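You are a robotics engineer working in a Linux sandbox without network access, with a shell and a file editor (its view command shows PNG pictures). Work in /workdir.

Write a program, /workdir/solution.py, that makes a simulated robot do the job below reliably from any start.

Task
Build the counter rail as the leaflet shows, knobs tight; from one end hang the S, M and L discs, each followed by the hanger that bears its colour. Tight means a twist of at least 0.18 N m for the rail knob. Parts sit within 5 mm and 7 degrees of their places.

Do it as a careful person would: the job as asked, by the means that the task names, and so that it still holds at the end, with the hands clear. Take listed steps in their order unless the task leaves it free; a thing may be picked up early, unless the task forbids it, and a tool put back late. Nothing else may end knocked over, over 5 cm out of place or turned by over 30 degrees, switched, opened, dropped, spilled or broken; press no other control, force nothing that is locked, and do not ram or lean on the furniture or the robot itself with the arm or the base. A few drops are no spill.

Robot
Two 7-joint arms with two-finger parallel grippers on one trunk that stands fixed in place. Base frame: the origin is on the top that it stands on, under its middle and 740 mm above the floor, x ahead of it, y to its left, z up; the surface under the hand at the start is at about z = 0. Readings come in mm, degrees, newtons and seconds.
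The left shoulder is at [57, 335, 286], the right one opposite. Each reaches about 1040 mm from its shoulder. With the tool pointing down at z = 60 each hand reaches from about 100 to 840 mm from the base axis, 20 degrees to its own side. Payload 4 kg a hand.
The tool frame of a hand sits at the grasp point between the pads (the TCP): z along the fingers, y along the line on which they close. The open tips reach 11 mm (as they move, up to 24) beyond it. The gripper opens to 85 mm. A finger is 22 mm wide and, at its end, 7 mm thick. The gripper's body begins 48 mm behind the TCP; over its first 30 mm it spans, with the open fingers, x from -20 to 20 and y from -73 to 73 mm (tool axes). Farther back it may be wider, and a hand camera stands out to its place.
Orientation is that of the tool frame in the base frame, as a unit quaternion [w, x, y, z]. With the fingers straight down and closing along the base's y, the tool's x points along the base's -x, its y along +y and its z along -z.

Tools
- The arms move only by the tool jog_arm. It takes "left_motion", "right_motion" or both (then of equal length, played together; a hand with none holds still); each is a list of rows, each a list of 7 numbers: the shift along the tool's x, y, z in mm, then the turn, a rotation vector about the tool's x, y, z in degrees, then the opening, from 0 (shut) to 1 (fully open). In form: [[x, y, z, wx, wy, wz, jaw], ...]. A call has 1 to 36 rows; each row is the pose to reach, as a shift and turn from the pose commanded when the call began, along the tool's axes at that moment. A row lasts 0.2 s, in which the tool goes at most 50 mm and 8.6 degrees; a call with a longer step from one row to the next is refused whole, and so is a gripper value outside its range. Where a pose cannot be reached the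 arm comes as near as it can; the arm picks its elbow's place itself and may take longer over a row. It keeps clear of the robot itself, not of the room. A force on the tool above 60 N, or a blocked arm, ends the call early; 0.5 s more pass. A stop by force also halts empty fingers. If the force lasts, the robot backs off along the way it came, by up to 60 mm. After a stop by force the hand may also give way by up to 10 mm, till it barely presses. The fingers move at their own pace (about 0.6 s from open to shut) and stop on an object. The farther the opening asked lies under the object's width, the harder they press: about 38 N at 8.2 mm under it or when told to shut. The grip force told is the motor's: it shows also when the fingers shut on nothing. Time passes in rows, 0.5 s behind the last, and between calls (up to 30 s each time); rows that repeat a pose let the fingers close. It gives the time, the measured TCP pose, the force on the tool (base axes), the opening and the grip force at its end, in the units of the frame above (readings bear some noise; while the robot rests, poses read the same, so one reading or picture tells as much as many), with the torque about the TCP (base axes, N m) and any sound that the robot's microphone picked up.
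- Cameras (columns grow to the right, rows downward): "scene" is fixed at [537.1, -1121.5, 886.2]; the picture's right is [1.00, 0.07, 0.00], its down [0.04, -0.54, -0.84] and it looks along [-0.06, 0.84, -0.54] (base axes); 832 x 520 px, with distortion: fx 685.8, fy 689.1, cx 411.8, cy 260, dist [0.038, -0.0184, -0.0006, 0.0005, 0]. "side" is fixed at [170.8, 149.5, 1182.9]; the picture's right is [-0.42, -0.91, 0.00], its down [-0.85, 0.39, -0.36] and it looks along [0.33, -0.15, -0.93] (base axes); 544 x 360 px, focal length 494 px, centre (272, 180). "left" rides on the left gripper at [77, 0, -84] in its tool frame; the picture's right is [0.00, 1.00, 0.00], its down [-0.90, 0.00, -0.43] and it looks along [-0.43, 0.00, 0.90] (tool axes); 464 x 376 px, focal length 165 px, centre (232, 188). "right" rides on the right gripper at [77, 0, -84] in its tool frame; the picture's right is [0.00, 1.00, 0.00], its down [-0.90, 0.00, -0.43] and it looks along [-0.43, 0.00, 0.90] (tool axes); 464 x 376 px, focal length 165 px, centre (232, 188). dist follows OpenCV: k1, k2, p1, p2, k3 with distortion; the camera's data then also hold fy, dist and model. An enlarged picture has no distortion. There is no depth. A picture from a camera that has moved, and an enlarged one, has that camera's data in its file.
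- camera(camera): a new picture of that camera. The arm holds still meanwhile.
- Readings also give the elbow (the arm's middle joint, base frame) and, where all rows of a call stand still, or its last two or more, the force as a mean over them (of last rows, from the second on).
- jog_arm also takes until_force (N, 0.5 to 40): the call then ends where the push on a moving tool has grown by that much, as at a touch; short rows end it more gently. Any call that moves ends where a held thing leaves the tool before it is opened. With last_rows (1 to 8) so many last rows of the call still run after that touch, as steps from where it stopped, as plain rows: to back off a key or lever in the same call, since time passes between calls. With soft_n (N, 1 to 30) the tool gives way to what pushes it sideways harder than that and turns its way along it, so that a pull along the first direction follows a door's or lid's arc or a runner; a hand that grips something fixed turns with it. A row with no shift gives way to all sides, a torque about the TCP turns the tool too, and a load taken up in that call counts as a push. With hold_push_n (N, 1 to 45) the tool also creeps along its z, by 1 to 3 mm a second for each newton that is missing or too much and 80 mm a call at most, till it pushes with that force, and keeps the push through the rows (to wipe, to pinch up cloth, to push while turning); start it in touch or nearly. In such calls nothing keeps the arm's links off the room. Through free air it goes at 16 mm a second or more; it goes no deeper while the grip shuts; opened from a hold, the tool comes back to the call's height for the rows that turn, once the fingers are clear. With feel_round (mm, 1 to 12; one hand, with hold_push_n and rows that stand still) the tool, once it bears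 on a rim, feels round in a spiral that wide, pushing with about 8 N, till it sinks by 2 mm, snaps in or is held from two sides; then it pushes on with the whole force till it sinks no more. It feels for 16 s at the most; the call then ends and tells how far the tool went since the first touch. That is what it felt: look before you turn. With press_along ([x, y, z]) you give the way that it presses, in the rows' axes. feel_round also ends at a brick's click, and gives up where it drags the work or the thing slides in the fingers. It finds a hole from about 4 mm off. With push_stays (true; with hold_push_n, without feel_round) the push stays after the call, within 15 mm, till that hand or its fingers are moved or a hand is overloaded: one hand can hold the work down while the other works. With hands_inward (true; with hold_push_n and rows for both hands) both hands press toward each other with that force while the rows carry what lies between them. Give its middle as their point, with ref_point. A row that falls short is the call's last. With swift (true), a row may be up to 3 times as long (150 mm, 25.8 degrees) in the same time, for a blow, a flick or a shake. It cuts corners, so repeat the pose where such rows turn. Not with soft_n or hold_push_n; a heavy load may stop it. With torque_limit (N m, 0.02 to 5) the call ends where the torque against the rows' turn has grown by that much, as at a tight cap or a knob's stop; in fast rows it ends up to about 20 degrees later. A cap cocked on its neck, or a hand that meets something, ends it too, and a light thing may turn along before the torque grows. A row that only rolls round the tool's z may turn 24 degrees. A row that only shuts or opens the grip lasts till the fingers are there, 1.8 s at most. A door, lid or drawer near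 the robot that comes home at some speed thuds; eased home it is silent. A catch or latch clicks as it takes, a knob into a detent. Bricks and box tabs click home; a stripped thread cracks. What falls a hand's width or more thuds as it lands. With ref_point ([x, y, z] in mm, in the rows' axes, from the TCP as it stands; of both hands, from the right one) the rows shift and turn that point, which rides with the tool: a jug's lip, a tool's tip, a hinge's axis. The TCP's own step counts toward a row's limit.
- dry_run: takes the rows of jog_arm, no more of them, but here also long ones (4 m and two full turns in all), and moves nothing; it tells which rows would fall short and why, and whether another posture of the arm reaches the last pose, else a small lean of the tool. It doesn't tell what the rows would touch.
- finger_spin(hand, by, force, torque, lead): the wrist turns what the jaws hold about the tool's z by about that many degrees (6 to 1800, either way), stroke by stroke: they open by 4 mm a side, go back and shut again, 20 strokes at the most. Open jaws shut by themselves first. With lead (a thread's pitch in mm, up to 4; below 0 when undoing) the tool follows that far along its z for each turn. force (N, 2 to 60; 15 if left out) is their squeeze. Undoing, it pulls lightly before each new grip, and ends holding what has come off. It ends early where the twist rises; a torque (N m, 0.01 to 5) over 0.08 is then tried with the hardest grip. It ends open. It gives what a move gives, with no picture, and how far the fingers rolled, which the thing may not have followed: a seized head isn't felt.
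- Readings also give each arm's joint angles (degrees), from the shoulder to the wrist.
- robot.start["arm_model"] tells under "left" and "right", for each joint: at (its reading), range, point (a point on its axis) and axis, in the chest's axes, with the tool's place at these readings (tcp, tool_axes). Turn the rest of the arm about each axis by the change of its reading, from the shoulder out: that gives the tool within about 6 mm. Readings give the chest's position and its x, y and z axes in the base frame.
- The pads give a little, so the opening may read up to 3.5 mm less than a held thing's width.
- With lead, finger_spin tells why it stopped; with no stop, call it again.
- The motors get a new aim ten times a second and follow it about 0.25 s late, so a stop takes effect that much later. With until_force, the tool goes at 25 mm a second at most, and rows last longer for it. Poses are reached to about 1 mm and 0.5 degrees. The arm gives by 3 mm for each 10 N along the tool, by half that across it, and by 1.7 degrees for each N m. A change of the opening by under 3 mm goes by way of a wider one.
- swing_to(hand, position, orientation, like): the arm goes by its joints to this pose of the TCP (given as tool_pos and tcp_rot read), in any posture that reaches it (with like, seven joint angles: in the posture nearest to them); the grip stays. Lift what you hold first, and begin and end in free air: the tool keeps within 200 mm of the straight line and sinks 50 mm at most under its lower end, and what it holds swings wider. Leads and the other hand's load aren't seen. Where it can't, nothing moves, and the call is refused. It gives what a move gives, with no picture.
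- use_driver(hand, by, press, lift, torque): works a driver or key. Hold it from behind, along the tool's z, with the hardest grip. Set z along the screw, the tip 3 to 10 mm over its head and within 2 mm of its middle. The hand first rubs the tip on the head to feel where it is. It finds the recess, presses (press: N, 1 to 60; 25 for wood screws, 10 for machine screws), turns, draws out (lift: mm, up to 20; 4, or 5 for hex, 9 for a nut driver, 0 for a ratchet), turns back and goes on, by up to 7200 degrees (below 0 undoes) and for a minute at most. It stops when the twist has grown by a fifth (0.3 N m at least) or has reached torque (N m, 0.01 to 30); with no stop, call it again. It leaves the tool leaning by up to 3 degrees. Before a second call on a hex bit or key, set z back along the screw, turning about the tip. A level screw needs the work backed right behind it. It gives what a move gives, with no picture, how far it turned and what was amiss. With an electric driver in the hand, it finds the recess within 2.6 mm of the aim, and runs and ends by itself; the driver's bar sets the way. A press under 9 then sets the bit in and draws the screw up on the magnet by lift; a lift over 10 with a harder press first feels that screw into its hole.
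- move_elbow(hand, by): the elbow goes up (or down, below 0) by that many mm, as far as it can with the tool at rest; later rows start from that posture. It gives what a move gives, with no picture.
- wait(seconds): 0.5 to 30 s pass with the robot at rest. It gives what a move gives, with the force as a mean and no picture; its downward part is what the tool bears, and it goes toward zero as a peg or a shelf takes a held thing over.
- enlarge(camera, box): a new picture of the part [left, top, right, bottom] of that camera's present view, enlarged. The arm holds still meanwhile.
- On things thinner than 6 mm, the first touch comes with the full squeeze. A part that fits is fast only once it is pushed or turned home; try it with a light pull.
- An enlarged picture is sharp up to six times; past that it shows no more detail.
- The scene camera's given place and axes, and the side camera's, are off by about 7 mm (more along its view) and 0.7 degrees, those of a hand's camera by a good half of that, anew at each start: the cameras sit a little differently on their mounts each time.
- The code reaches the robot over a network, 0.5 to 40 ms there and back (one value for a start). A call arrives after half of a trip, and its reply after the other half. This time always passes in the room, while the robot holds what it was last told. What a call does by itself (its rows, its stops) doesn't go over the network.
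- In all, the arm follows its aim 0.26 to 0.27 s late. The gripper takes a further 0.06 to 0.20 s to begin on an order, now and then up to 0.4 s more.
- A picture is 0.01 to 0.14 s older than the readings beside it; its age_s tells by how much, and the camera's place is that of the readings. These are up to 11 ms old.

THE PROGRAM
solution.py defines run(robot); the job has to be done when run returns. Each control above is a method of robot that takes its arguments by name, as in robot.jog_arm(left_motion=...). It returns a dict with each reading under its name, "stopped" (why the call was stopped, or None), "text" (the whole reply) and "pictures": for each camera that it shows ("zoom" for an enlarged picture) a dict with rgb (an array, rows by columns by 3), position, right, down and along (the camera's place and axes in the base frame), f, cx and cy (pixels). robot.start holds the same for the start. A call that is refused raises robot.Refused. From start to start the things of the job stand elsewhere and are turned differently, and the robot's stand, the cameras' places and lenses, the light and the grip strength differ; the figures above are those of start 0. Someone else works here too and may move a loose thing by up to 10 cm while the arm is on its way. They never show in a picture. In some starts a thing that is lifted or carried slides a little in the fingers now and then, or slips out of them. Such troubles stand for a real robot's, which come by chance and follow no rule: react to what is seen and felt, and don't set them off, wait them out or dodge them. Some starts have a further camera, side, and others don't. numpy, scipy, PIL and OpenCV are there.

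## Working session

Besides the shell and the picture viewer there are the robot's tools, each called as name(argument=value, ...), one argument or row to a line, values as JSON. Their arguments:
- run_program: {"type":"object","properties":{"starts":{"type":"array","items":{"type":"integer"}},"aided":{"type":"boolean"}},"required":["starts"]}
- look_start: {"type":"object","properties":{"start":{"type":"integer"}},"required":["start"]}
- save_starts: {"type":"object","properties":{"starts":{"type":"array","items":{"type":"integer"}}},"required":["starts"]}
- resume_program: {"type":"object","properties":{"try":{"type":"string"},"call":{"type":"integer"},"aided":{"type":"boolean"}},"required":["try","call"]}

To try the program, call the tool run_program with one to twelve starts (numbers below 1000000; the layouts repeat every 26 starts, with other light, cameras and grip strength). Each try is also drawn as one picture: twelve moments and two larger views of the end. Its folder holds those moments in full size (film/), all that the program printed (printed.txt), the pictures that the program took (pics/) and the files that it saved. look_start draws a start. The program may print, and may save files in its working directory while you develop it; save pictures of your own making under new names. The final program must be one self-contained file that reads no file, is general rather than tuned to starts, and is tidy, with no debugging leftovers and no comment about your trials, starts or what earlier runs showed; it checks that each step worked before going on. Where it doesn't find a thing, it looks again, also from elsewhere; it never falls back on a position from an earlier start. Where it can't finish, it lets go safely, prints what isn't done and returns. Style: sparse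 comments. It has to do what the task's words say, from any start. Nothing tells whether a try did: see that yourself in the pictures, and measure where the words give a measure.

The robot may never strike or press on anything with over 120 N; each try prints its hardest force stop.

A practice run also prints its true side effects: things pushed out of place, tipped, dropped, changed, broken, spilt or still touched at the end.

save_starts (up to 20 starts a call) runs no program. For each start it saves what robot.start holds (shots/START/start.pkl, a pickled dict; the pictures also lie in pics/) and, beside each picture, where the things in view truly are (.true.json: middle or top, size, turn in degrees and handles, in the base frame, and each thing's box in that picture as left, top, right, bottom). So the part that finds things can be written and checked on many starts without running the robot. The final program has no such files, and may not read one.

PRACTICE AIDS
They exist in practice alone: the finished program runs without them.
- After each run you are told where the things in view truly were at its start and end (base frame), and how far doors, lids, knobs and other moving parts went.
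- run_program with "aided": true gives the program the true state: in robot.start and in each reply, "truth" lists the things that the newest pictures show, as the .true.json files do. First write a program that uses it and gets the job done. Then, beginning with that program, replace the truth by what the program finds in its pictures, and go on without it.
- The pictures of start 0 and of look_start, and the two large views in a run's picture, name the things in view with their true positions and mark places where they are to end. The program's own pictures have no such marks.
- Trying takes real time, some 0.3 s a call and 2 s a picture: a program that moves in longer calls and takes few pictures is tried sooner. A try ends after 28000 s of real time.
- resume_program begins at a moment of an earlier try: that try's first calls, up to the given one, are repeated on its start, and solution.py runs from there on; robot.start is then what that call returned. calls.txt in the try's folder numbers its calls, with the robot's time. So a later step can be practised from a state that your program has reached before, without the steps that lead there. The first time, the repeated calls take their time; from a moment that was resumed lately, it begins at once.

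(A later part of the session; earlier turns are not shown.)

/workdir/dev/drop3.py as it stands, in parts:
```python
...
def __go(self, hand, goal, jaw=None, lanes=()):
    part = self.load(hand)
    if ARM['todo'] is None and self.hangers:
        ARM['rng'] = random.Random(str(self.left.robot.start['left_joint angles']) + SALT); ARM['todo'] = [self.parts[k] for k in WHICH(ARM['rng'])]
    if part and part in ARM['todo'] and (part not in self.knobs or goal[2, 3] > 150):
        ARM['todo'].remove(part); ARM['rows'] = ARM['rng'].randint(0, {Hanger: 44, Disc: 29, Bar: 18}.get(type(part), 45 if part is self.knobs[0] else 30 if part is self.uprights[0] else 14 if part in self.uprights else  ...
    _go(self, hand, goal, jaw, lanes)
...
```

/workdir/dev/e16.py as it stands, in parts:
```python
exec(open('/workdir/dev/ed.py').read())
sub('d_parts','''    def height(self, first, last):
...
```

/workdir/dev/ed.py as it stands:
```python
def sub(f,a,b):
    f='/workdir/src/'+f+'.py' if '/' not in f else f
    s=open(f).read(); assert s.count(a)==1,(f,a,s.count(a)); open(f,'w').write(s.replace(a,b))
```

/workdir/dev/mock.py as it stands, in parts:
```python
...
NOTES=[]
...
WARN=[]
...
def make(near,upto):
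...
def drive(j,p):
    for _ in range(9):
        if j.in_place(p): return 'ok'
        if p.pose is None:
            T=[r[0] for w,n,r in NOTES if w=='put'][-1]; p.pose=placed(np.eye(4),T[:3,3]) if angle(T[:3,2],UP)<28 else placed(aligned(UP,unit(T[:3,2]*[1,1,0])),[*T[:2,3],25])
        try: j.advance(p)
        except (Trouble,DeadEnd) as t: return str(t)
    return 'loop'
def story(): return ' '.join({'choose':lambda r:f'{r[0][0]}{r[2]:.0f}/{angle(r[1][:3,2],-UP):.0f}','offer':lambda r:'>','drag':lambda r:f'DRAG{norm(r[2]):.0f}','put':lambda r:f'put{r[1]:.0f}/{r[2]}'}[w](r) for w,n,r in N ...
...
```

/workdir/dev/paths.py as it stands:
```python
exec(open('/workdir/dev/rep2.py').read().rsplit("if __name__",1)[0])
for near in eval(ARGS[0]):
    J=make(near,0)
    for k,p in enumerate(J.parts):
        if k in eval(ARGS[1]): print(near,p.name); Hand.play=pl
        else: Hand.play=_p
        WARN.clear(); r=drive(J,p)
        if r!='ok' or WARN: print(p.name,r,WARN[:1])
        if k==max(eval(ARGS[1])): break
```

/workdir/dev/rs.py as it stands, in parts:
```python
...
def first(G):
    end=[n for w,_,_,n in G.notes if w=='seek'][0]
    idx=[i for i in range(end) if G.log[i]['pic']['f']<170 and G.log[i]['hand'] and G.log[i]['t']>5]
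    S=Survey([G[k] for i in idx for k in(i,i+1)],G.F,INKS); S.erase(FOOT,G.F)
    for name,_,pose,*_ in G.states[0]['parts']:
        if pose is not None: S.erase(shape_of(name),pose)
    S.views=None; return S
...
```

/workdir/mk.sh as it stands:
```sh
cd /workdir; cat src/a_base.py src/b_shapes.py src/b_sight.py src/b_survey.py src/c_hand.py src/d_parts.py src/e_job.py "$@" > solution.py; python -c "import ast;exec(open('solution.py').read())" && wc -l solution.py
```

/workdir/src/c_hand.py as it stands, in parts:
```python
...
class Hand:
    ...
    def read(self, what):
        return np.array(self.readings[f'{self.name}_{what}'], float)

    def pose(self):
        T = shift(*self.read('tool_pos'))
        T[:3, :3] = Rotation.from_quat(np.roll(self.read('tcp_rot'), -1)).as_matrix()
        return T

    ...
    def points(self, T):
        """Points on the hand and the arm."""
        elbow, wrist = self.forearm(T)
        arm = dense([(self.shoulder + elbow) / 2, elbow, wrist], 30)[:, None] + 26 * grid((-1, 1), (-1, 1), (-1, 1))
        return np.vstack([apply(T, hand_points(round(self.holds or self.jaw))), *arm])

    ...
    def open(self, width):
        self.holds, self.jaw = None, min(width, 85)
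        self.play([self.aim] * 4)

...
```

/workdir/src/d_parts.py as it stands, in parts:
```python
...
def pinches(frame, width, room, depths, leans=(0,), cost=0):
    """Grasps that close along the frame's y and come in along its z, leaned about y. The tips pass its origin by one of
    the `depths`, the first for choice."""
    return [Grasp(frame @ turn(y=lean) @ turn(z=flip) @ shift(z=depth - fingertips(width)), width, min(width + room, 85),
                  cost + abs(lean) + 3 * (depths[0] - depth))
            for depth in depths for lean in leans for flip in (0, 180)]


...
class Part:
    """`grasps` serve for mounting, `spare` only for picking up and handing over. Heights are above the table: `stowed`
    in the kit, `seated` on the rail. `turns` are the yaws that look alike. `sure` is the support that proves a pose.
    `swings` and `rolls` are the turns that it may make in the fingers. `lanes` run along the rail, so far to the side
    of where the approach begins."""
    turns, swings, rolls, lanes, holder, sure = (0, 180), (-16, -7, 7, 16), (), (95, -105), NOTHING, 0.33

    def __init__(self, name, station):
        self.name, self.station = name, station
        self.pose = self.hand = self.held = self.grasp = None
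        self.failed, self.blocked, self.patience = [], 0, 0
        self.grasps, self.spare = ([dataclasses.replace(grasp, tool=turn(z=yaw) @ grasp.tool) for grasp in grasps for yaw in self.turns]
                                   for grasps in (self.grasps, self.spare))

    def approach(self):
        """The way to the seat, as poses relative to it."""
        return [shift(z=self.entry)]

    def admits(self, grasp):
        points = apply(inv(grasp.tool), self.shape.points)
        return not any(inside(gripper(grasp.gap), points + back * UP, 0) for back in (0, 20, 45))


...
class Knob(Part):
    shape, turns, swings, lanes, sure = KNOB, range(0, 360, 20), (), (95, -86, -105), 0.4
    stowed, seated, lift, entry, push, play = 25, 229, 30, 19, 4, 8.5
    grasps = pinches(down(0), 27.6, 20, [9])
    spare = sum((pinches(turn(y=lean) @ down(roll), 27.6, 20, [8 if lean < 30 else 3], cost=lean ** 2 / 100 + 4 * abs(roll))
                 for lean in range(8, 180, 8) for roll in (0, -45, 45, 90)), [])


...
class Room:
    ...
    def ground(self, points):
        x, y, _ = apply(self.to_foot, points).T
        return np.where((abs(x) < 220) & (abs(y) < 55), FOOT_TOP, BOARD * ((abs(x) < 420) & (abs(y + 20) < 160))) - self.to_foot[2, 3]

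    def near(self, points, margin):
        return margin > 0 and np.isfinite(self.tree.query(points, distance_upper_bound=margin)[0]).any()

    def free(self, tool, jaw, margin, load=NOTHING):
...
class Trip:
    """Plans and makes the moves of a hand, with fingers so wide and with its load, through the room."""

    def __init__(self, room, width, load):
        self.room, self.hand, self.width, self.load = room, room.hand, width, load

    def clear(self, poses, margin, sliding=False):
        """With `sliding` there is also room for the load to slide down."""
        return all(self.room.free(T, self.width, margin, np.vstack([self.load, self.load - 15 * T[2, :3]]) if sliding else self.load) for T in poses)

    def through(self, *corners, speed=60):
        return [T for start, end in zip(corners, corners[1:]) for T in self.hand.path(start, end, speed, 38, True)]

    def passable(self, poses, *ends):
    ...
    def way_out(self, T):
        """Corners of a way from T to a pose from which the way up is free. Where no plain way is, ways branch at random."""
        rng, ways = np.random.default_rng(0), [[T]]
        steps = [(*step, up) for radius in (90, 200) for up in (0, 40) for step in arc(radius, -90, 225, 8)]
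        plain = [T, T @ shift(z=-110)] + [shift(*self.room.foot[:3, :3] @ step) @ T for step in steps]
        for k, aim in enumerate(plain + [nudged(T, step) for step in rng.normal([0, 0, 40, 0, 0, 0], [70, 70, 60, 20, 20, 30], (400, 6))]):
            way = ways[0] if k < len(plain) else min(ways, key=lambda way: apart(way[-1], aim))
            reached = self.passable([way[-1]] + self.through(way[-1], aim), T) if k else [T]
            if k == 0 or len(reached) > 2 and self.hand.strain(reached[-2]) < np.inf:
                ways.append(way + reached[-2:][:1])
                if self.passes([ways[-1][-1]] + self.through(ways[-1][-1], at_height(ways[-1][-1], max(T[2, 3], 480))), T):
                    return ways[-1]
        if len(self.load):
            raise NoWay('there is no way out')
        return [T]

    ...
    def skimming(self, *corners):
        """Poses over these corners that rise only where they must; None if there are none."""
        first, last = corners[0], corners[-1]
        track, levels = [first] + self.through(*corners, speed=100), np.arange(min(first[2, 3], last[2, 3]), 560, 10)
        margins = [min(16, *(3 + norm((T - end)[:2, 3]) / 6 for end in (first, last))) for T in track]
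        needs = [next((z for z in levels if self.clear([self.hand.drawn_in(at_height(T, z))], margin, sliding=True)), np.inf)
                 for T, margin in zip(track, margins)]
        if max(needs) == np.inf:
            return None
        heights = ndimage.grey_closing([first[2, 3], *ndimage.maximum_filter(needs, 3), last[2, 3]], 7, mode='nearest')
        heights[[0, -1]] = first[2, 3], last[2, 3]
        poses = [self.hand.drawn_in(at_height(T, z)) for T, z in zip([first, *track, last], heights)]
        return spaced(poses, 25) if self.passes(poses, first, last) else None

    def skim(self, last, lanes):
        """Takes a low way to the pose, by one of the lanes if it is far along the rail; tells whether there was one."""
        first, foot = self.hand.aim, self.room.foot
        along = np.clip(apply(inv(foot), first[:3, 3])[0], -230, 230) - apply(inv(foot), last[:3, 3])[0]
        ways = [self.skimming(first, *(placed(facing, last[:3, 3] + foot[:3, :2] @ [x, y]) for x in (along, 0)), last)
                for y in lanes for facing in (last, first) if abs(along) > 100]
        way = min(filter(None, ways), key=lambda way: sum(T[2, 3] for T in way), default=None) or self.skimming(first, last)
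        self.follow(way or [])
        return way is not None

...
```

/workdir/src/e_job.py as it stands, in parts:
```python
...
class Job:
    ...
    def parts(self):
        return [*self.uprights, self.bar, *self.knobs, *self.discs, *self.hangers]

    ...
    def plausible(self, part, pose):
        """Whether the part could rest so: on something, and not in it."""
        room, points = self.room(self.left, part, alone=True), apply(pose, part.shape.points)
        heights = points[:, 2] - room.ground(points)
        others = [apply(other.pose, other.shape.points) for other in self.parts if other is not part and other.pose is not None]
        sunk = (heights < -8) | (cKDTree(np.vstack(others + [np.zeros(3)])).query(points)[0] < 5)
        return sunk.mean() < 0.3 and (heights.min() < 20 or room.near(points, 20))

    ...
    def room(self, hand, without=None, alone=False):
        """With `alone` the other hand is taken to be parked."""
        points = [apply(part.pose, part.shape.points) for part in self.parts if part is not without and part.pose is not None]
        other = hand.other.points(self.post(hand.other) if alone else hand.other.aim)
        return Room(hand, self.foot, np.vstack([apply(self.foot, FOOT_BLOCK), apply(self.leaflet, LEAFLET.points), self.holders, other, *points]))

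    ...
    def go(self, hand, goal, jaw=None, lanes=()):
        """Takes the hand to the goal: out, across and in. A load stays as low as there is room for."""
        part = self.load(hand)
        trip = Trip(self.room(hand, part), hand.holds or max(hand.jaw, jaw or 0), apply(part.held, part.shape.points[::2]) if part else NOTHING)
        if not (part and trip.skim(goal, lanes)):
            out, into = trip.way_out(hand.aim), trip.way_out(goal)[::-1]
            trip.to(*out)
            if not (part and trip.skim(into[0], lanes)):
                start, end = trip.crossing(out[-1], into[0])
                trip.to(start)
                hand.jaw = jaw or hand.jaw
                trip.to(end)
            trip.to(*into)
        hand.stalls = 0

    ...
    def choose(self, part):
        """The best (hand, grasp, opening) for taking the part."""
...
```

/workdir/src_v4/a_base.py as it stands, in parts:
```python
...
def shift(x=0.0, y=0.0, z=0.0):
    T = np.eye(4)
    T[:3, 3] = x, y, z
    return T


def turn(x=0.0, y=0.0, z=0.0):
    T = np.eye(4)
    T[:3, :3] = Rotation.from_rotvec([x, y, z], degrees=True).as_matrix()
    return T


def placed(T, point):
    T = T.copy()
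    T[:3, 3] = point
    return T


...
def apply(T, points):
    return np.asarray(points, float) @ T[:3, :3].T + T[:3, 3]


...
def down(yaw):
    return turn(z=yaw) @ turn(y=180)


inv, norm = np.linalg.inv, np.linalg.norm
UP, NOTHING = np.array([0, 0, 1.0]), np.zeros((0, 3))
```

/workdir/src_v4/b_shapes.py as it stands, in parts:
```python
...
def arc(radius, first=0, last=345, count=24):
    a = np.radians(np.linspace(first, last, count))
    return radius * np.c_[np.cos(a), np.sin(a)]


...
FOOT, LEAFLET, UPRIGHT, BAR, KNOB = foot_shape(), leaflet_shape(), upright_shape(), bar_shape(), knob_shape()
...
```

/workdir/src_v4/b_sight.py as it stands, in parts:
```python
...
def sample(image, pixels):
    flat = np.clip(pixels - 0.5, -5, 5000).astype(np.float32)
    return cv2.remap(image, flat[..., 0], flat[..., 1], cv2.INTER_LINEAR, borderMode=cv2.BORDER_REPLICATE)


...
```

run_program(
  starts=[0,1,2,3,4,5],
  aided=true,
)

```text
start 0: the program ran to its end; ended at 446 s after 226 calls; force stops 0; side effects: none; picture: runs/040_start0/film.png
truly, at the start (base frame, mm): rail upright middle [629.0, 290.0, 117.0], turned 45.0 degrees; rail upright middle [693.0, 354.0, 117.0], turned 45.0 degrees; notched bar middle [580.0, -57.0, 29.0], turned 45.0 degrees; yellow size disc middle [774.0, 293.0, 48.0], turned 45.0 degrees; small child hanger middle [266.0, -215.0, 86.0], turned 45.0 degrees; green size disc middle [697.0, 216.0, 48.0], turned 45.0 degrees; medium child hanger middle [227.0, -254.0, 86.0], turned 45.0 degrees; red size disc middle [735.0, 255.0, 48.0], turned 45.0 degrees; large child hanger middle [304.0, -176.0, 86.0], turned 45.0 degrees; rail knob middle [774.0, 145.0, 25.0], turned 45.0 degrees; rail knob middle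 [838.0, 209.0, 25.0], turned 45.0 degrees; rail foot middle [488.0, 35.0, 26.0], turned 45.0 degrees; rail board middle [502.0, 21.0, 32.0], turned 45.0 degrees
truly, at the end (base frame, mm): rail upright middle [629.0, 290.0, 117.0], turned 45.0 degrees; rail upright middle [693.0, 354.0, 117.0], turned 45.0 degrees; notched bar middle [580.0, -57.0, 29.0], turned 45.0 degrees; yellow size disc middle [774.0, 293.0, 48.0], turned 45.0 degrees; small child hanger middle [266.0, -215.0, 86.0], turned 45.0 degrees; green size disc middle [696.0, 216.0, 48.0], turned 45.0 degrees; medium child hanger middle [227.0, -254.0, 86.0], turned 45.0 degrees; red size disc middle [735.0, 255.0, 48.0], turned 45.0 degrees; large child hanger middle [303.0, -178.0, 86.0], turned 45.0 degrees; rail knob middle [540.0, 233.0, 25.0], turned -80.0 degrees; rail knob middle [445.0, -128.0, 25.0], turned -145.0 degrees; rail foot middle [488.0, 35.0, 26.0], turned 45.0 degrees; rail board middle [502.0, 21.0, 32.0], turned 45.0 degrees; rail leaflet middle [284.0, 209.0, 133.0], turned 48.0 degrees

start 1: the program ran to its end; ended at 492 s after 236 calls; force stops 0; side effects: none; picture: runs/040_start1/film.png
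truly, at the start (base frame, mm): rail upright middle [629.0, 290.0, 117.0], turned 45.0 degrees; rail upright middle [693.0, 353.0, 117.0], turned 45.0 degrees; notched bar middle [580.0, -57.0, 29.0], turned 45.0 degrees; yellow size disc middle [774.0, 293.0, 48.0], turned 45.0 degrees; small child hanger middle [266.0, -215.0, 86.0], turned 45.0 degrees; green size disc middle [697.0, 216.0, 48.0], turned 45.0 degrees; medium child hanger middle [227.0, -254.0, 86.0], turned 45.0 degrees; red size disc middle [735.0, 254.0, 48.0], turned 45.0 degrees; large child hanger middle [304.0, -176.0, 86.0], turned 45.0 degrees; rail knob middle [774.0, 145.0, 25.0], turned 45.0 degrees; rail knob middle [838.0, 208.0, 25.0], turned 45.0 degrees; rail foot middle [488.0, 35.0, 26.0], turned 45.0 degrees; rail board middle [502.0, 21.0, 32.0], turned 45.0 degrees
truly, at the end (base frame, mm): rail upright middle [629.0, 290.0, 117.0], turned 45.0 degrees; rail upright middle [693.0, 353.0, 117.0], turned 45.0 degrees; notched bar middle [580.0, -56.0, 29.0], turned 45.0 degrees; yellow size disc middle [774.0, 293.0, 48.0], turned 45.0 degrees; small child hanger middle [266.0, -215.0, 86.0], turned 45.0 degrees; green size disc middle [697.0, 216.0, 48.0], turned 45.0 degrees; medium child hanger middle [227.0, -254.0, 86.0], turned 45.0 degrees; red size disc middle [735.0, 254.0, 48.0], turned 45.0 degrees; large child hanger middle [305.0, -176.0, 86.0], turned 45.0 degrees; rail knob middle [654.0, 49.0, 25.0], turned 157.0 degrees; rail knob middle [425.0, -125.0, 26.0], turned -30.0 degrees; rail foot middle [488.0, 35.0, 26.0], turned 45.0 degrees; rail board middle [502.0, 21.0, 32.0], turned 45.0 degrees; rail leaflet middle [295.0, 239.0, 133.0], turned 43.0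 degrees

start 2: the program ran to its end; ended at 444 s after 225 calls; force stops 0; side effects: none; picture: runs/040_start2/film.png
truly, at the start (base frame, mm): rail upright middle [629.0, 290.0, 117.0], turned 45.0 degrees; rail upright middle [693.0, 354.0, 117.0], turned 45.0 degrees; notched bar middle [580.0, -57.0, 29.0], turned 45.0 degrees; yellow size disc middle [774.0, 293.0, 48.0], turned 45.0 degrees; small child hanger middle [266.0, -215.0, 86.0], turned 45.0 degrees; green size disc middle [697.0, 216.0, 48.0], turned 45.0 degrees; medium child hanger middle [227.0, -254.0, 86.0], turned 45.0 degrees; red size disc middle [735.0, 255.0, 48.0], turned 45.0 degrees; large child hanger middle [304.0, -176.0, 86.0], turned 45.0 degrees; rail knob middle [774.0, 145.0, 25.0], turned 45.0 degrees; rail knob middle [838.0, 209.0, 25.0], turned 45.0 degrees; rail foot middle [488.0, 35.0, 26.0], turned 45.0 degrees; rail board middle [502.0, 21.0, 32.0], turned 45.0 degrees
truly, at the end (base frame, mm): rail upright middle [629.0, 290.0, 117.0], turned 45.0 degrees; rail upright middle [693.0, 354.0, 117.0], turned 45.0 degrees; notched bar middle [580.0, -57.0, 29.0], turned 45.0 degrees; yellow size disc middle [774.0, 293.0, 48.0], turned 45.0 degrees; small child hanger middle [266.0, -215.0, 86.0], turned 45.0 degrees; green size disc middle [697.0, 216.0, 48.0], turned 45.0 degrees; medium child hanger middle [227.0, -254.0, 86.0], turned 45.0 degrees; red size disc middle [735.0, 255.0, 48.0], turned 45.0 degrees; large child hanger middle [305.0, -176.0, 86.0], turned 45.0 degrees; rail knob middle [352.0, -98.0, 52.0], turned -78.0 degrees; rail knob middle [427.0, -270.0, 25.0], turned 111.0 degrees; rail foot middle [488.0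, 35.0, 26.0], turned 45.0 degrees; rail board middle [502.0, 21.0, 32.0], turned 45.0 degrees; rail leaflet middle [263.0, 213.0, 133.0], turned 43.0 degrees

start 3: the program ran to its end; ended at 442 s after 222 calls; force stops 0; side effects: none; picture: runs/040_start3/film.png
truly, at the start (base frame, mm): rail upright middle [594.0, 254.0, 117.0], turned 45.0 degrees; rail upright middle [658.0, 318.0, 117.0], turned 45.0 degrees; notched bar middle [544.0, -92.0, 29.0], turned 45.0 degrees; yellow size disc middle [739.0, 258.0, 48.0], turned 45.0 degrees; small child hanger middle [230.0, -251.0, 86.0], turned 45.0 degrees; green size disc middle [661.0, 180.0, 48.0], turned 45.0 degrees; medium child hanger middle [191.0, -290.0, 86.0], turned 45.0 degrees; red size disc middle [700.0, 219.0, 48.0], turned 45.0 degrees; large child hanger middle [269.0, -212.0, 86.0], turned 45.0 degrees; rail knob middle [739.0, 109.0, 25.0], turned 45.0 degrees; rail knob middle [803.0, 173.0, 25.0], turned 45.0 degrees; rail foot middle [453.0, 0.0, 26.0], turned 45.0 degrees; rail board middle [467.0, -14.0, 32.0], turned 45.0 degrees
truly, at the end (base frame, mm): rail upright middle [594.0, 254.0, 117.0], turned 45.0 degrees; rail upright middle [658.0, 318.0, 117.0], turned 45.0 degrees; notched bar middle [545.0, -92.0, 29.0], turned 45.0 degrees; yellow size disc middle [739.0, 258.0, 48.0], turned 45.0 degrees; small child hanger middle [231.0, -250.0, 86.0], turned 45.0 degrees; green size disc middle [661.0, 180.0, 48.0], turned 45.0 degrees; medium child hanger middle [192.0, -289.0, 86.0], turned 45.0 degrees; red size disc middle [700.0, 219.0, 48.0], turned 45.0 degrees; large child hanger middle [270.0, -211.0, 86.0], turned 45.0 degrees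; rail knob middle [261.0, -88.0, 25.0], turned -159.0 degrees; rail knob middle [579.0, -32.0, 25.0], turned -126.0 degrees; rail foot middle [453.0, 0.0, 26.0], turned 45.0 degrees; rail board middle [467.0, -14.0, 32.0], turned 45.0 degrees; rail leaflet middle [241.0, 206.0, 133.0], turned 34.0 degrees

start 4: the program ran to its end; ended at 261 s after 127 calls; force stops 0; side effects: none; picture: runs/040_start4/film.png
truly, at the start (base frame, mm): rail upright middle [594.0, 254.0, 117.0], turned 45.0 degrees; rail upright middle [658.0, 318.0, 117.0], turned 45.0 degrees; notched bar middle [544.0, -92.0, 29.0], turned 45.0 degrees; yellow size disc middle [739.0, 258.0, 48.0], turned 45.0 degrees; small child hanger middle [230.0, -251.0, 86.0], turned 45.0 degrees; green size disc middle [661.0, 180.0, 48.0], turned 45.0 degrees; medium child hanger middle [191.0, -290.0, 86.0], turned 45.0 degrees; red size disc middle [700.0, 219.0, 48.0], turned 45.0 degrees; large child hanger middle [269.0, -212.0, 86.0], turned 45.0 degrees; rail knob middle [739.0, 109.0, 25.0], turned 45.0 degrees; rail knob middle [803.0, 173.0, 25.0], turned 45.0 degrees; rail foot middle [453.0, 0.0, 26.0], turned 45.0 degrees; rail board middle [467.0, -14.0, 32.0], turned 45.0 degrees
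truly, at the end (base frame, mm): rail upright middle [594.0, 254.0, 117.0], turned 45.0 degrees; rail upright middle [658.0, 318.0, 117.0], turned 45.0 degrees; notched bar middle [545.0, -92.0, 29.0], turned 45.0 degrees; yellow size disc middle [739.0, 258.0, 48.0], turned 45.0 degrees; small child hanger middle [230.0, -250.0, 86.0], turned 45.0 degrees; green size disc middle [661.0, 180.0, 48.0], turned 45.0 degrees; medium child hanger middle [191.0, -289.0, 86.0], turned 45.0 degrees; red size disc middle [700.0, 219.0, 48.0], turned 45.0 degrees; large child hanger middle [269.0, -212.0, 86.0], turned 45.0 degrees; rail knob middle [486.0, 206.0, 25.0], turned 32.0 degrees; rail knob middle [240.0, 47.0, 14.0], turned 109.0 degrees; rail foot middle [453.0, 0.0, 26.0], turned 45.0 degrees; rail board middle [467.0, -14.0, 32.0], turned 45.0 degrees; rail leaflet middle [218.0, 188.0, 133.0], turned 36.0 degrees

start 5: the program ran to its end; ended at 434 s after 222 calls; force stops 0; side effects: none; picture: runs/040_start5/film.png
truly, at the start (base frame, mm): rail upright middle [629.0, 290.0, 117.0], turned 45.0 degrees; rail upright middle [693.0, 353.0, 117.0], turned 45.0 degrees; notched bar middle [580.0, -57.0, 29.0], turned 45.0 degrees; yellow size disc middle [774.0, 293.0, 48.0], turned 45.0 degrees; small child hanger middle [266.0, -215.0, 86.0], turned 45.0 degrees; green size disc middle [697.0, 216.0, 48.0], turned 45.0 degrees; medium child hanger middle [227.0, -254.0, 86.0], turned 45.0 degrees; red size disc middle [735.0, 254.0, 48.0], turned 45.0 degrees; large child hanger middle [304.0, -176.0, 86.0], turned 45.0 degrees; rail knob middle [774.0, 145.0, 25.0], turned 45.0 degrees; rail knob middle [838.0, 208.0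, 25.0], turned 45.0 degrees; rail foot middle [488.0, 35.0, 26.0], turned 45.0 degrees; rail board middle [502.0, 21.0, 32.0], turned 45.0 degrees
truly, at the end (base frame, mm): rail upright middle [629.0, 290.0, 117.0], turned 45.0 degrees; rail upright middle [693.0, 353.0, 117.0], turned 45.0 degrees; notched bar middle [580.0, -57.0, 29.0], turned 45.0 degrees; yellow size disc middle [774.0, 293.0, 48.0], turned 45.0 degrees; small child hanger middle [266.0, -215.0, 86.0], turned 45.0 degrees; green size disc middle [697.0, 216.0, 48.0], turned 45.0 degrees; medium child hanger middle [227.0, -254.0, 86.0], turned 45.0 degrees; red size disc middle [735.0, 254.0, 48.0], turned 45.0 degrees; large child hanger middle [305.0, -176.0, 86.0], turned 45.0 degrees; rail knob middle [685.0, 84.0, 25.0], turned -31.0 degrees; rail knob middle [438.0, -166.0, 25.0], turned 35.0 degrees; rail foot middle [488.0, 35.0, 26.0], turned 45.0 degrees; rail board middle [502.0, 21.0, 32.0], turned 45.0 degrees; rail leaflet middle [275.0, 224.0, 133.0], turned 44.0 degrees
```

```bash
cd /workdir; cat runs/040_*/printed.txt | grep -v '^$' | sed -E 's/array//; s/ +/ /g' | cut -c1-90
```

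```text
DROP 1 -190 45 245 first -> (([-235., -15., 25.]), 120)
DROP -1 -190 72 215 again -> (([-156., -89., 25.]), 0)
DROP 1 -190 95 160 again -> (([-187., 104., 25.]), 0)
DROP -1 -190 45 245 again -> (([-190., -106., 25.]), 0)
DROP 1 170 85 190 again -> (([170., 95., 25.]), 0)
DROP -1 170 85 190 again -> (([119., -98., 25.]), 153)
DROP 1 -190 85 190 again -> (([-192., 95., 25.]), 153)
DROP -1 -190 25 255 again -> (([-184., -28., 55.]), 180)
DROP 1 170 95 160 again -> (([170., 104., 25.]), 180)
DROP -1 -190 95 160 first -> (([-191., -105., 25.]), 81)
DROP 1 -190 45 245 again -> (([-190., 98., 25.]), 82)
DROP -1 -190 95 160 again -> (([-194., -95., 25.]), 153)
DROP 1 170 85 190 again -> (([188., 72., 25.]), 153)
DROP -1 170 72 215 again -> (([141., -77., 26.]), 61)
DROP 1 170 45 245 again -> (([346., 383., 14.]), 81)
DROP -1 170 105 100 again -> (([ 177., -107., 25.]), 153)
DROP 1 170 60 230 again -> (([170., 73., 25.]), 90)
DROP -1 -190 60 230 again -> (([-146., -85., 25.]), 90)
DROP 1 170 60 230 first -> (([241., 155., 14.]), 81)
DROP -1 -190 105 100 again -> (([-238., -71., 25.]), 90)
DROP 1 170 25 255 again -> (([209., 47., 55.]), 0)
DROP -1 170 25 255 again -> (([170., -33., 55.]), 0)
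DROP 1 -190 60 230 again -> (([-221., 218., 14.]), 120)
DROP -1 -190 60 230 again -> (([-247., -154., 25.]), 90)
DROP 1 170 25 255 again -> (([204., 3., 55.]), 0)
DROP -1 170 85 190 again -> (([ 128., -110., 25.]), 153)
 the fingers met something
DROP -1 -190 85 190 first -> (([-191., -100., 25.]), 120)
DROP 1 170 95 160 again -> (([180., 83., 25.]), 90)
DROP -1 -190 45 245 again -> (([-187., -94., 25.]), 120)
DROP 1 -190 25 255 again -> (([-184., 173., 14.]), 0)
DROP -1 170 45 245 again -> (([ 165., -101., 25.]), 0)
DROP 1 170 85 190 again -> (([161., 103., 25.]), 90)
DROP -1 -190 72 215 again -> (([-206., -92., 25.]), 90)
DROP 1 170 60 230 again -> (([ 83., 159., 14.]), 90)
DROP -1 -190 85 190 again -> (([-158., -69., 26.]), 7)
DROP 1 170 25 255 first -> (([175., 31., 55.]), 90)
DROP -1 170 85 190 again -> (([170., -91., 25.]), 153)
DROP 1 170 60 230 again -> (([176., 159., 14.]), 153)
DROP -1 170 60 230 again -> (([ 170., -110., 25.]), 90)
DROP 1 -190 72 215 again -> (([-190., 71., 25.]), 153)
DROP -1 -190 60 230 again -> (([-231., -137., 25.]), 90)
DROP 1 -190 105 100 again -> (([-196., 180., 14.]), 90)
DROP -1 170 85 190 again -> (([172., -94., 25.]), 153)
DROP 1 -190 25 255 again -> (([-190., 2., 52.]), 50)
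DROP -1 -190 45 245 first -> (([-213., -111., 25.]), 0)
DROP 1 170 45 245 again -> (([170., 45., 55.]), 0)
DROP -1 170 72 215 again -> (([170., -77., 25.]), 0)
DROP 1 -190 95 160 again -> (([-190., 99., 25.]), 0)
DROP -1 -190 72 215 again -> (([-190., -79., 25.]), 0)
 the fingers closed to 0.0 mm, not to 27.6
DROP -1 -190 85 190 again -> (([-190., -91., 25.]), 0)
DROP 1 -190 95 160 again -> (([-190., 103., 25.]), 0)
DROP -1 -190 60 230 again -> (([-259., -173., 25.]), 90)
DROP 1 170 45 245 first -> (([177., 49., 55.]), 83)
DROP -1 170 25 255 again -> (([ 228., -122., 25.]), 83)
DROP 1 170 60 230 again -> (([161., 153., 16.]), 56)
DROP -1 -190 60 230 again -> (([-147., -88., 25.]), 120)
DROP 1 -190 25 255 again -> (([-217., 100., 25.]), 153)
DROP -1 -190 72 215 again -> (([-194., -88., 25.]), 120)
DROP 1 170 72 215 again -> (([159., 95., 26.]), 58)
DROP -1 -190 95 160 again -> (([-190., -95., 25.]), 153)
DROP 1 -190 60 230 again -> (([-202., 76., 25.]), 120)
DROP -1 -190 72 215 first -> (([-153., -83., 25.]), 90)
DROP 1 -190 95 160 again -> (([-185., 105., 25.]), 153)
DROP -1 170 60 230 again -> (([124., -83., 25.]), 81)
DROP 1 -190 105 100 again -> (([-169., 117., 25.]), 120)
DROP -1 170 85 190 again -> (([163., -98., 25.]), 90)
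DROP 1 170 105 100 again -> (([180., 118., 25.]), 153)
DROP -1 170 25 255 again -> (([138., -73., 25.]), 82)
DROP 1 170 72 215 again -> (([238., 71., 25.]), 90)
DROP -1 170 72 215 again -> (([ 66., -112., 25.]), 118)
 the fingers closed to 0.2 mm, not to 27.6
DROP -1 -190 60 230 again -> (([-217., -101., 25.]), 84)
DROP 1 170 60 230 again -> (([220., 165., 14.]), 90)
DROP -1 -190 25 255 again -> (([-182., -24., 55.]), 153)
DROP 1 -190 72 215 again -> (([-187., 92., 25.]), 120)
DROP -1 170 45 245 again -> (([170., -81., 26.]), 56)
DROP 1 -190 45 245 again -> (([-163., 156., 14.]), 180)
DROP -1 170 60 230 again -> (([173., -98., 25.]), 120)
DROP 1 170 45 245 again -> (([169., 122., 25.]), 83)
DROP -1 -190 45 245 first -> (([-117., 184., 14.]), 120)
 unreachable
DROP -1 -190 45 245 first -> (([-220., -114., 25.]), 0)
DROP 1 -190 95 160 again -> (([-192., 101., 25.]), 0)
DROP -1 -190 60 230 again -> (([-91., -70., 25.]), 90)
DROP 1 -190 45 245 again -> (([-205., 156., 14.]), 153)
DROP -1 -190 95 160 again -> (([-192., -98., 25.]), 180)
DROP 1 -190 60 230 again -> (([-135., 163., 14.]), 153)
DROP -1 170 95 160 again -> (([171., -96., 25.]), 180)
DROP 1 170 85 190 again -> (([172., 87., 25.]), 180)
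DROP -1 170 60 230 again -> (([ 173., -104., 25.]), 0)
DROP 1 -190 105 100 first -> (([-192., 94., 25.]), 120)
DROP -1 170 72 215 again -> (([190., -71., 25.]), 90)
DROP 1 170 85 190 again -> (([134., 108., 25.]), 0)
DROP -1 170 72 215 again -> (([263., -88., 25.]), 0)
DROP 1 170 95 160 again -> (([102., 79., 25.]), 90)
DROP -1 170 95 160 again -> (([134., -91., 25.]), 120)
DROP 1 -190 85 190 again -> (([-183., 71., 25.]), 81)
DROP -1 -190 105 100 again -> (([-190., -86., 25.]), 120)
DROP 1 -190 25 255 again -> (([-177., -107., 25.]), 120)
```

```bash
cd /workdir; python - <<'E'
exec(open('dev/ed.py').read())
sub('d_parts',"""    \"\"\"Plans and makes the moves of a hand, with fingers so wide and with its load, through the room.\"\"\"

    def __init__(self, room, width, load):
        self.room, self.hand, self.width, self.load = room, room.hand, width, load
""","""    \"\"\"Plans and makes the moves of a hand, with fingers so wide and with the part it holds, through the room.\"\"\"

    def __init__(self, room, width, part):
        self.room, self.hand, self.width, self.part = room, room.hand, width, part
        self.load = apply(part.held, part.shape.points[::2]) if part else NOTHING
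""")
sub('d_parts',"""        return all(self.room.free(T, self.width, margin, np.vstack([self.load, self.load - 15 * T[2, :3]]) if sliding else self.load) for T in poses)
""","""        slide = self.part.slide if sliding and self.part else 0
        return all(self.room.free(T, self.width, margin, np.vstack([self.load, self.load - slide * T[2, :3]]) if slide else self.load) for T in poses)
""")
sub('d_parts',"""        margins = [min(16, *(3""","""        margins = [min(self.part.berth, *(3""")
sub('d_parts',"""        if len(self.load):
            raise NoWay""","""        if self.part:
            raise NoWay""")
sub('d_parts',"""    `swings` and `rolls` are the turns that it may make in the fingers. `lanes` run along the rail, so far to the side
    of where the approach begins.\"\"\"
    turns, swings, rolls, lanes, holder, sure = (0, 180), (-16, -7, 7, 16), (), (95, -105), NOTHING, 0.33
""","""    In the fingers it may `slide`, and turn by its `swings` and `rolls`. It is carried past things with a `berth`, in
    `lanes` that run along the rail, so far to the side of where the approach begins.\"\"\"
    turns, holder, sure = (0, 180), NOTHING, 0.33
    slide, swings, rolls, berth, lanes = 15, (-16, -7, 7, 16), (), 16, (95, -105)
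""")
sub('d_parts',"""    shape, turns, swings, lanes, sure = KNOB, range(0, 360, 20), (), (95, -86, -105), 0.4
""","""    shape, turns, sure = KNOB, range(0, 360, 20), 0.4
    slide, swings, berth, lanes = 0, (), 9, (95, -86, -105)
""")
sub('e_job',"""        trip = Trip(self.room(hand, part), hand.holds or max(hand.jaw, jaw or 0), apply(part.held, part.shape.points[::2]) if part else NOTHING)
""","""        trip = Trip(self.room(hand, part), hand.holds or max(hand.jaw, jaw or 0), part)
""")
E
cat > dev/moved.py <<'E'
import sys; ARGS=sys.argv[1:]; sys.argv=sys.argv[:1]+['x']
exec(open('/workdir/dev/mock.py').read().split("if __name__")[0])
bad=0
for seed in range(int(ARGS[0]),int(ARGS[1])):
    rng=random.Random(seed); k=3+seed%2; j=make(seed%3==0,k); p=j.parts[k]; room=j.room(j.left,p,True); home=p.pose
    rings=np.vstack([apply(j.foot,np.c_[arc(20)+[x,-125],np.full(24,18)]) for x in (280,370)])
    while 1:
        r,a=rng.uniform(30,100),rng.uniform(0,6.283); T=home@shift(r*np.cos(a),r*np.sin(a)); L=(inv(j.foot)@T)[:3,3]
        P=apply(T,p.shape.points)
        if L[1]<-205: continue
        if not(abs(L[0])<420 and L[1]>-180): T=T@shift(z=-11); P=apply(T,p.shape.points)
        if not room.near(P,2) and cdist(P,rings).min()>3 and (room.ground(P)-P[:,2]).max()<1: break
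    p.pose=T; NOTES.clear(); WARN.clear(); t=time.time(); r=drive(j,p)
    if r!='ok' or len(ARGS)>2: print(seed,'near' if seed%3==0 else 'far',p.name,L.round(),r,story(),f'{time.time()-t:.0f}s',flush=True)
E
export OMP_NUM_THREADS=1; python dev/paths.py '[0,1]' '[3]' | grep -v 'load 99' | cut -c1-150 & timeout 500 python dev/moved.py 0 50; wait
```

```text
0 first knob
   left 6 279,-123,45 279,-123,50 279,-123,55 279,-123,60 279,-123,65 279,-123,70 [ 279 -123   70] load 53 hand 22 arm 97 {'until_force': 12}
   left 5 279,-123,70 261,-117,70 244,-111,70 226,-104,70 209,-98,70 [209 -98  70] load 33 hand 22 arm 101 {}
   left 9 209,-98,66 209,-98,58 209,-98,50 209,-98,42 209,-98,34 [209 -98  34] load 32 hand 13 arm 118 {'until_force': 3}
   left 6 210,-100,44 210,-100,49 210,-100,54 210,-100,59 210,-100,64 210,-100,69 [ 210 -100   69] load 32 hand 19 arm 101 {'until_force': 12}
   left 3 208,-97,69 207,-94,69 205,-91,69 [205 -91  69] load 24 hand 17 arm 107 {}
   left 3 203,-88,69 201,-85,69 200,-82,79 [200 -82  79] load 19 hand 12 arm 113 {'until_force': 6}
   left 21 198,-79,79 193,-70,149 145,-91,79 50,-105,69 -50,-105,69 [ -50 -105   69] load 16 hand 14 arm 118 {}
   left 9 -70,-105,69 -110,-105,69 -150,-105,69 -190,-105,69 -190,-92,69 [-190  -92   69] load 16 hand 15 arm 124 {}
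   left 6 -190,-85,79 -190,-84,103 -190,-83,126 -190,-82,149 -190,-81,173 -190,-80,196 [-190  -80  196] load 23 hand 11 arm 132 {'until_force': 6}
   left 7 -190,-79,219 -190,-72,219 -190,-66,229 -190,-59,229 -190,-52,239 -190,-46,249 -190,-39,259 [-190  -39  259] load 25 hand 17 arm 150 {}
   left 7 -190,-33,259 -190,-26,259 -190,-20,259 -190,-13,259 -190,-7,259 -190,0,259 -190,0,263 [-190    0  263] load 5 hand 10 arm 165 {'until_force'
   left 2 -190,0,253 -190,0,244 [-190    0  244] load 1 hand 5 arm 170 {}
1 first knob
   left 6 279,-123,45 279,-123,50 279,-123,55 279,-123,60 279,-123,65 279,-123,70 [ 279 -123   70] load 53 hand 22 arm 120 {'until_force': 12}
   left 3 279,-123,70 274,-111,70 269,-98,70 [269 -98  70] load 29 hand 20 arm 125 {}
   left 9 269,-98,66 269,-98,58 269,-98,50 269,-98,42 269,-98,34 [269 -98  34] load 28 hand 10 arm 131 {'until_force': 3}
   left 6 270,-100,44 270,-100,49 270,-100,54 270,-100,59 270,-100,64 270,-100,69 [ 270 -100   69] load 28 hand 15 arm 109 {'until_force': 12}
   left 5 270,-100,86 270,-100,103 270,-100,119 267,-87,119 265,-74,119 [265 -74 119] load 26 hand 19 arm 117 {}
   left 6 262,-61,119 259,-48,119 257,-35,119 254,-22,119 253,-16,134 251,-9,149 [251  -9 149] load 11 hand 10 arm 145 {'until_force': 6}
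   left 4 249,4,149 246,17,149 243,30,149 241,43,149 [241  43 149] load 35 hand 13 arm 174 {}
   left 2 240,47,126 239,52,103 [239  52 103] load 35 hand 11 arm 179 {'until_force': 6}
   left 2 238,56,79 235,69,79 [235  69  79] load 14 hand 15 arm 177 {}
   left 3 233,82,69 230,95,69 210,95,69 [210  95  69] load 16 hand 12 arm 177 {'until_force': 6}
   left 21 190,95,69 90,95,69 -10,95,69 -110,95,69 -180,95,109 [-180   95  109] load 28 hand 18 arm 178 {}
   left 8 -185,95,129 -190,89,173 -190,76,219 -190,57,249 [-190   38  259] load 25 hand 18 arm 196 {}
   left 3 -190,19,259 -190,0,259 -190,0,263 [-190    0  263] load 5 hand 10 arm 191 {'until_force': 6}
   left 2 -190,0,253 -190,0,244 [-190    0  244] load 2 hand 5 arm 190 {}
29 far second knob [331. -69.  25.] the second knob cannot be reached  1s
41 far second knob [377. -69.  25.] the second knob cannot be reached  1s
```

```bash
cd /workdir; python - <<'E'
exec(open('dev/ed.py').read())
sub('d_parts',"""        ways = [self.skimming(first, *(placed(facing, last[:3, 3] + foot[:3, :2] @ [x, y]) for x in (along, 0)), last)
                for y in lanes for facing in (last, first) if abs(along) > 100]
""","""        below = np.r_[last[:2, 3], min(first[2, 3], last[2, 3])]
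        ways = [self.skimming(first, *(placed(facing, below + foot[:3, :2] @ [x, y]) for x in (along, 0)), last)
                for y in lanes for facing in (last, first) if abs(along) > 100]
""")
sub('d_parts',"""    spare = sum((pinches(turn(y=lean) @ down(roll), 27.6, 20, [8 if lean < 30 else 3], cost=lean ** 2 / 100 + 4 * abs(roll))
                 for lean in range(8, 180, 8) for roll in (0, -45, 45, 90)), [])
""","""    spare = sum((pinches(turn(y=lean) @ down(roll) @ shift(x), 27.6, 20, [3 if x or lean > 30 else 8], cost=lean ** 2 / 100 + 4 * abs(roll) + 20 * abs(x))
                 for lean in range(8, 180, 8) for roll in (0, -45, 45, 90) for x in (0, -6, 6)), [])
""")
E
export OMP_NUM_THREADS=1; python dev/paths.py '[0,1]' '[3]' | grep -v 'load 99' | cut -c1-150 & 
cat > dev/moved2.py <<'E'
import sys; ARGS=sys.argv[1:]; sys.argv=sys.argv[:1]+['x']
exec(open('/workdir/dev/mock.py').read().split("if __name__")[0])
j=make(int(ARGS[0]),4); p=j.parts[4]
for y in (-66,-70,-74,-80):
    row=''
    for x in range(280,430,10):
        p.pose=j.foot@shift(x,y,25); t=time.time(); h,g,gap=j.choose(p); row+=' %4s'%(int(g.cost) if g else '-')
    print(y,row,f'{time.time()-t:.1f}s',flush=True)
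E
python dev/moved2.py 0; wait
```

```text
0 first knob
   left 6 279,-123,45 279,-123,50 279,-123,55 279,-123,60 279,-123,65 279,-123,70 [ 279 -123   70] load 53 hand 22 arm 97 {'until_force': 12}
   left 5 279,-123,70 261,-117,70 244,-111,70 226,-104,70 209,-98,70 [209 -98  70] load 33 hand 22 arm 101 {}
   left 9 209,-98,66 209,-98,58 209,-98,50 209,-98,42 209,-98,34 [209 -98  34] load 32 hand 13 arm 118 {'until_force': 3}
   left 6 210,-100,44 210,-100,49 210,-100,54 210,-100,59 210,-100,64 210,-100,69 [ 210 -100   69] load 32 hand 19 arm 101 {'until_force': 12}
   left 21 210,-105,69 110,-105,69 10,-105,69 -90,-105,69 -190,-105,69 [-190 -105   69] load 16 hand 21 arm 103 {}
   left 2 -190,-98,69 -190,-92,69 [-190  -92   69] load 25 hand 15 arm 126 {}
   left 6 -190,-85,79 -190,-84,103 -190,-83,126 -190,-82,149 -190,-81,173 -190,-80,196 [-190  -80  196] load 23 hand 11 arm 132 {'until_force': 6}
   left 7 -190,-79,219 -190,-72,219 -190,-66,229 -190,-59,229 -190,-52,239 -190,-46,249 -190,-39,259 [-190  -39  259] load 25 hand 17 arm 150 {}
   left 7 -190,-33,259 -190,-26,259 -190,-20,259 -190,-13,259 -190,-7,259 -190,0,259 -190,0,263 [-190    0  263] load 5 hand 10 arm 165 {'until_force'
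   left 2 -190,0,253 -190,0,244 [-190    0  244] load 1 hand 5 arm 170 {}
1 first knob
   left 6 279,-123,45 279,-123,50 279,-123,55 279,-123,60 279,-123,65 279,-123,70 [ 279 -123   70] load 53 hand 22 arm 120 {'until_force': 12}
   left 3 279,-123,70 274,-111,70 269,-98,70 [269 -98  70] load 29 hand 20 arm 125 {}
   left 9 269,-98,66 269,-98,58 269,-98,50 269,-98,42 269,-98,34 [269 -98  34] load 28 hand 10 arm 131 {'until_force': 3}
   left 6 270,-100,44 270,-100,49 270,-100,54 270,-100,59 270,-100,64 270,-100,69 [ 270 -100   69] load 28 hand 15 arm 109 {'until_force': 12}
   left 21 257,-102,69 170,-105,69 70,-105,69 -30,-105,69 -130,-105,69 [-130 -105   69] load 16 hand 18 arm 117 {}
   left 6 -150,-105,69 -170,-105,69 -190,-105,69 -190,-98,69 -190,-91,79 -190,-90,103 [-190  -90  103] load 27 hand 16 arm 136 {}
   left 2 -190,-88,127 -190,-87,151 [-190  -87  151] load 47 hand 15 arm 153 {'until_force': 6}
   left 8 -190,-85,175 -190,-81,209 -190,-70,229 -190,-56,229 [-190  -49  239] load 25 hand 17 arm 160 {}
   left 8 -190,-42,249 -190,-28,259 -190,-14,259 -190,0,259 [-190    0  263] load 5 hand 10 arm 180 {'until_force': 6}
   left 2 -190,0,253 -190,0,244 [-190    0  244] load 2 hand 5 arm 190 {}
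-66   120  300    0  180    -  300  302  302  300  300    -  122  122    2    2 1.3s
-70     0  300    0  180  480  300  302  302  300  300  482  122    2    2    2 1.4s
-74     0  120  120    0  120  120  300  300    2  180  302  122    2    2    2 1.4s
-80     0    0  120    0  120  120  182    0    2  300  122    2    2    2    2 1.4s
```

```bash
cd /workdir; python - <<'E'
exec(open('dev/ed.py').read())
sub('e_job',"""        \"\"\"Whether the part could rest so: on something, and not in it.\"\"\"""","""        \"\"\"Whether the part could rest so: ahead of the robot, on something, and not in it.\"\"\"""")
sub('e_job',"""        return sunk.mean() < 0.3 and (heights""","""        return pose[0, 3] > 40 and sunk.mean() < 0.3 and (heights""")
sub('dev/drop3.py',"{Hanger: 44, Disc: 29, Bar: 18}","{Hanger: 32, Disc: 17, Bar: 18}")
E
cat > dev/cfg.py <<'E'

SALT, LAST, CAP = 'e', 10, 2300
def WHICH(rng): return [rng.choice([2, 3, 3])] + rng.sample([5, 6, 7], 2) + rng.sample([8, 9, 10], 1)
E
export OMP_NUM_THREADS=1; python dev/mock.py nom > /tmp/a.txt & python dev/paths.py '[0]' '[0,1,5,8,9]' | grep -v 'load 99' | grep -v -E "until_force': (5|12)" | cut -c1-140; wait; grep -v -E " ok .*\[\]" /tmp/a.txt; wc -l /tmp/a.txt;  sh mk.sh dev/trace.py dev/cfg.py dev/drop3.py
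```

```text
0 first upright
   left 21 280,80,235 192,95,225 96,95,225 1,95,225 -95,95,225 [-95  95 225] load 18 hand 51 arm 170 {}
   left 12 -114,95,225 -171,95,225 -190,76,245 -190,19,245 [-190    0  227] load 12 hand 84 arm 169 {}
   left 4 -190,0,218 -190,0,208 -190,0,199 -190,0,189 [-190    0  189] load 3 hand 61 arm 167 {}
0 second upright
   left 16 370,80,235 310,53,245 265,33,275 220,13,245 [190   0 227] load 12 hand 136 arm 159 {}
   left 4 190,0,218 190,0,208 190,0,199 190,0,189 [190   0 189] load 3 hand 105 arm 158 {}
0 yellow disc
   left 21 382,-13,151 327,-9,191 269,-2,251 230,3,341 141,3,331 [141   3 331] load 32 hand 37 arm 128 {}
   left 16 131,3,321 52,3,321 -26,3,321 -105,3,311 [-125    3  295] load 12 hand 56 arm 175 {}
   left 5 -125,3,283 -125,3,271 -125,3,259 -125,3,247 -125,3,235 [-125    3  235] load 0 hand 2 arm 176 {}
0 yellow hanger
   left 21 -334,9,249 -321,22,345 -269,74,375 -243,100,275 -172,113,255 [-172  113  255] load 22 hand 74 arm 177 {}
   left 6 -153,113,255 -133,113,255 -114,113,255 -104,113,245 -94,113,235 -75,113,235 [-75 113 235] load 14 hand 61 arm 178 {}
   left 2 -75,112,225 -75,110,225 [-75 110 225] load 12 hand 56 arm 177 {'until_force': 6}
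   left 12 -75,109,225 -75,105,225 -75,103,249 -75,103,320 [-75 103 367] load 14 hand 51 arm 176 {}
   left 3 -75,90,361 -75,78,355 -75,65,348 [-75  65 348] load 34 hand 104 arm 174 {}
   left 4 -75,57,337 -75,49,326 -75,41,315 -75,34,304 [-75  34 304] load 19 hand 57 arm 171 {}
   left 2 -75,30,215 -75,29,208 [-75  29 208] load 1 hand 6 arm 185 {}
0 green hanger
   left 21 -389,9,245 -322,59,279 -294,80,375 -246,116,305 -152,128,305 [-152  128  305] load 22 hand 95 arm 181 {}
   left 21 -132,128,305 -53,128,335 5,128,285 25,115,265 25,103,285 [ 25 103 285] load 15 hand 72 arm 177 {}
   left 4 25,103,306 25,103,326 25,103,347 25,103,367 [ 25 103 367] load 42 hand 95 arm 178 {}
   left 3 25,90,361 25,78,355 25,65,348 [ 25  65 348] load 28 hand 104 arm 173 {}
   left 4 25,57,337 25,49,326 25,41,315 25,34,304 [ 25  34 304] load 17 hand 57 arm 169 {}
   left 2 25,30,215 25,29,208 [ 25  29 208] load 0 hand 6 arm 184 {}
22 /tmp/a.txt
1862 solution.py
```

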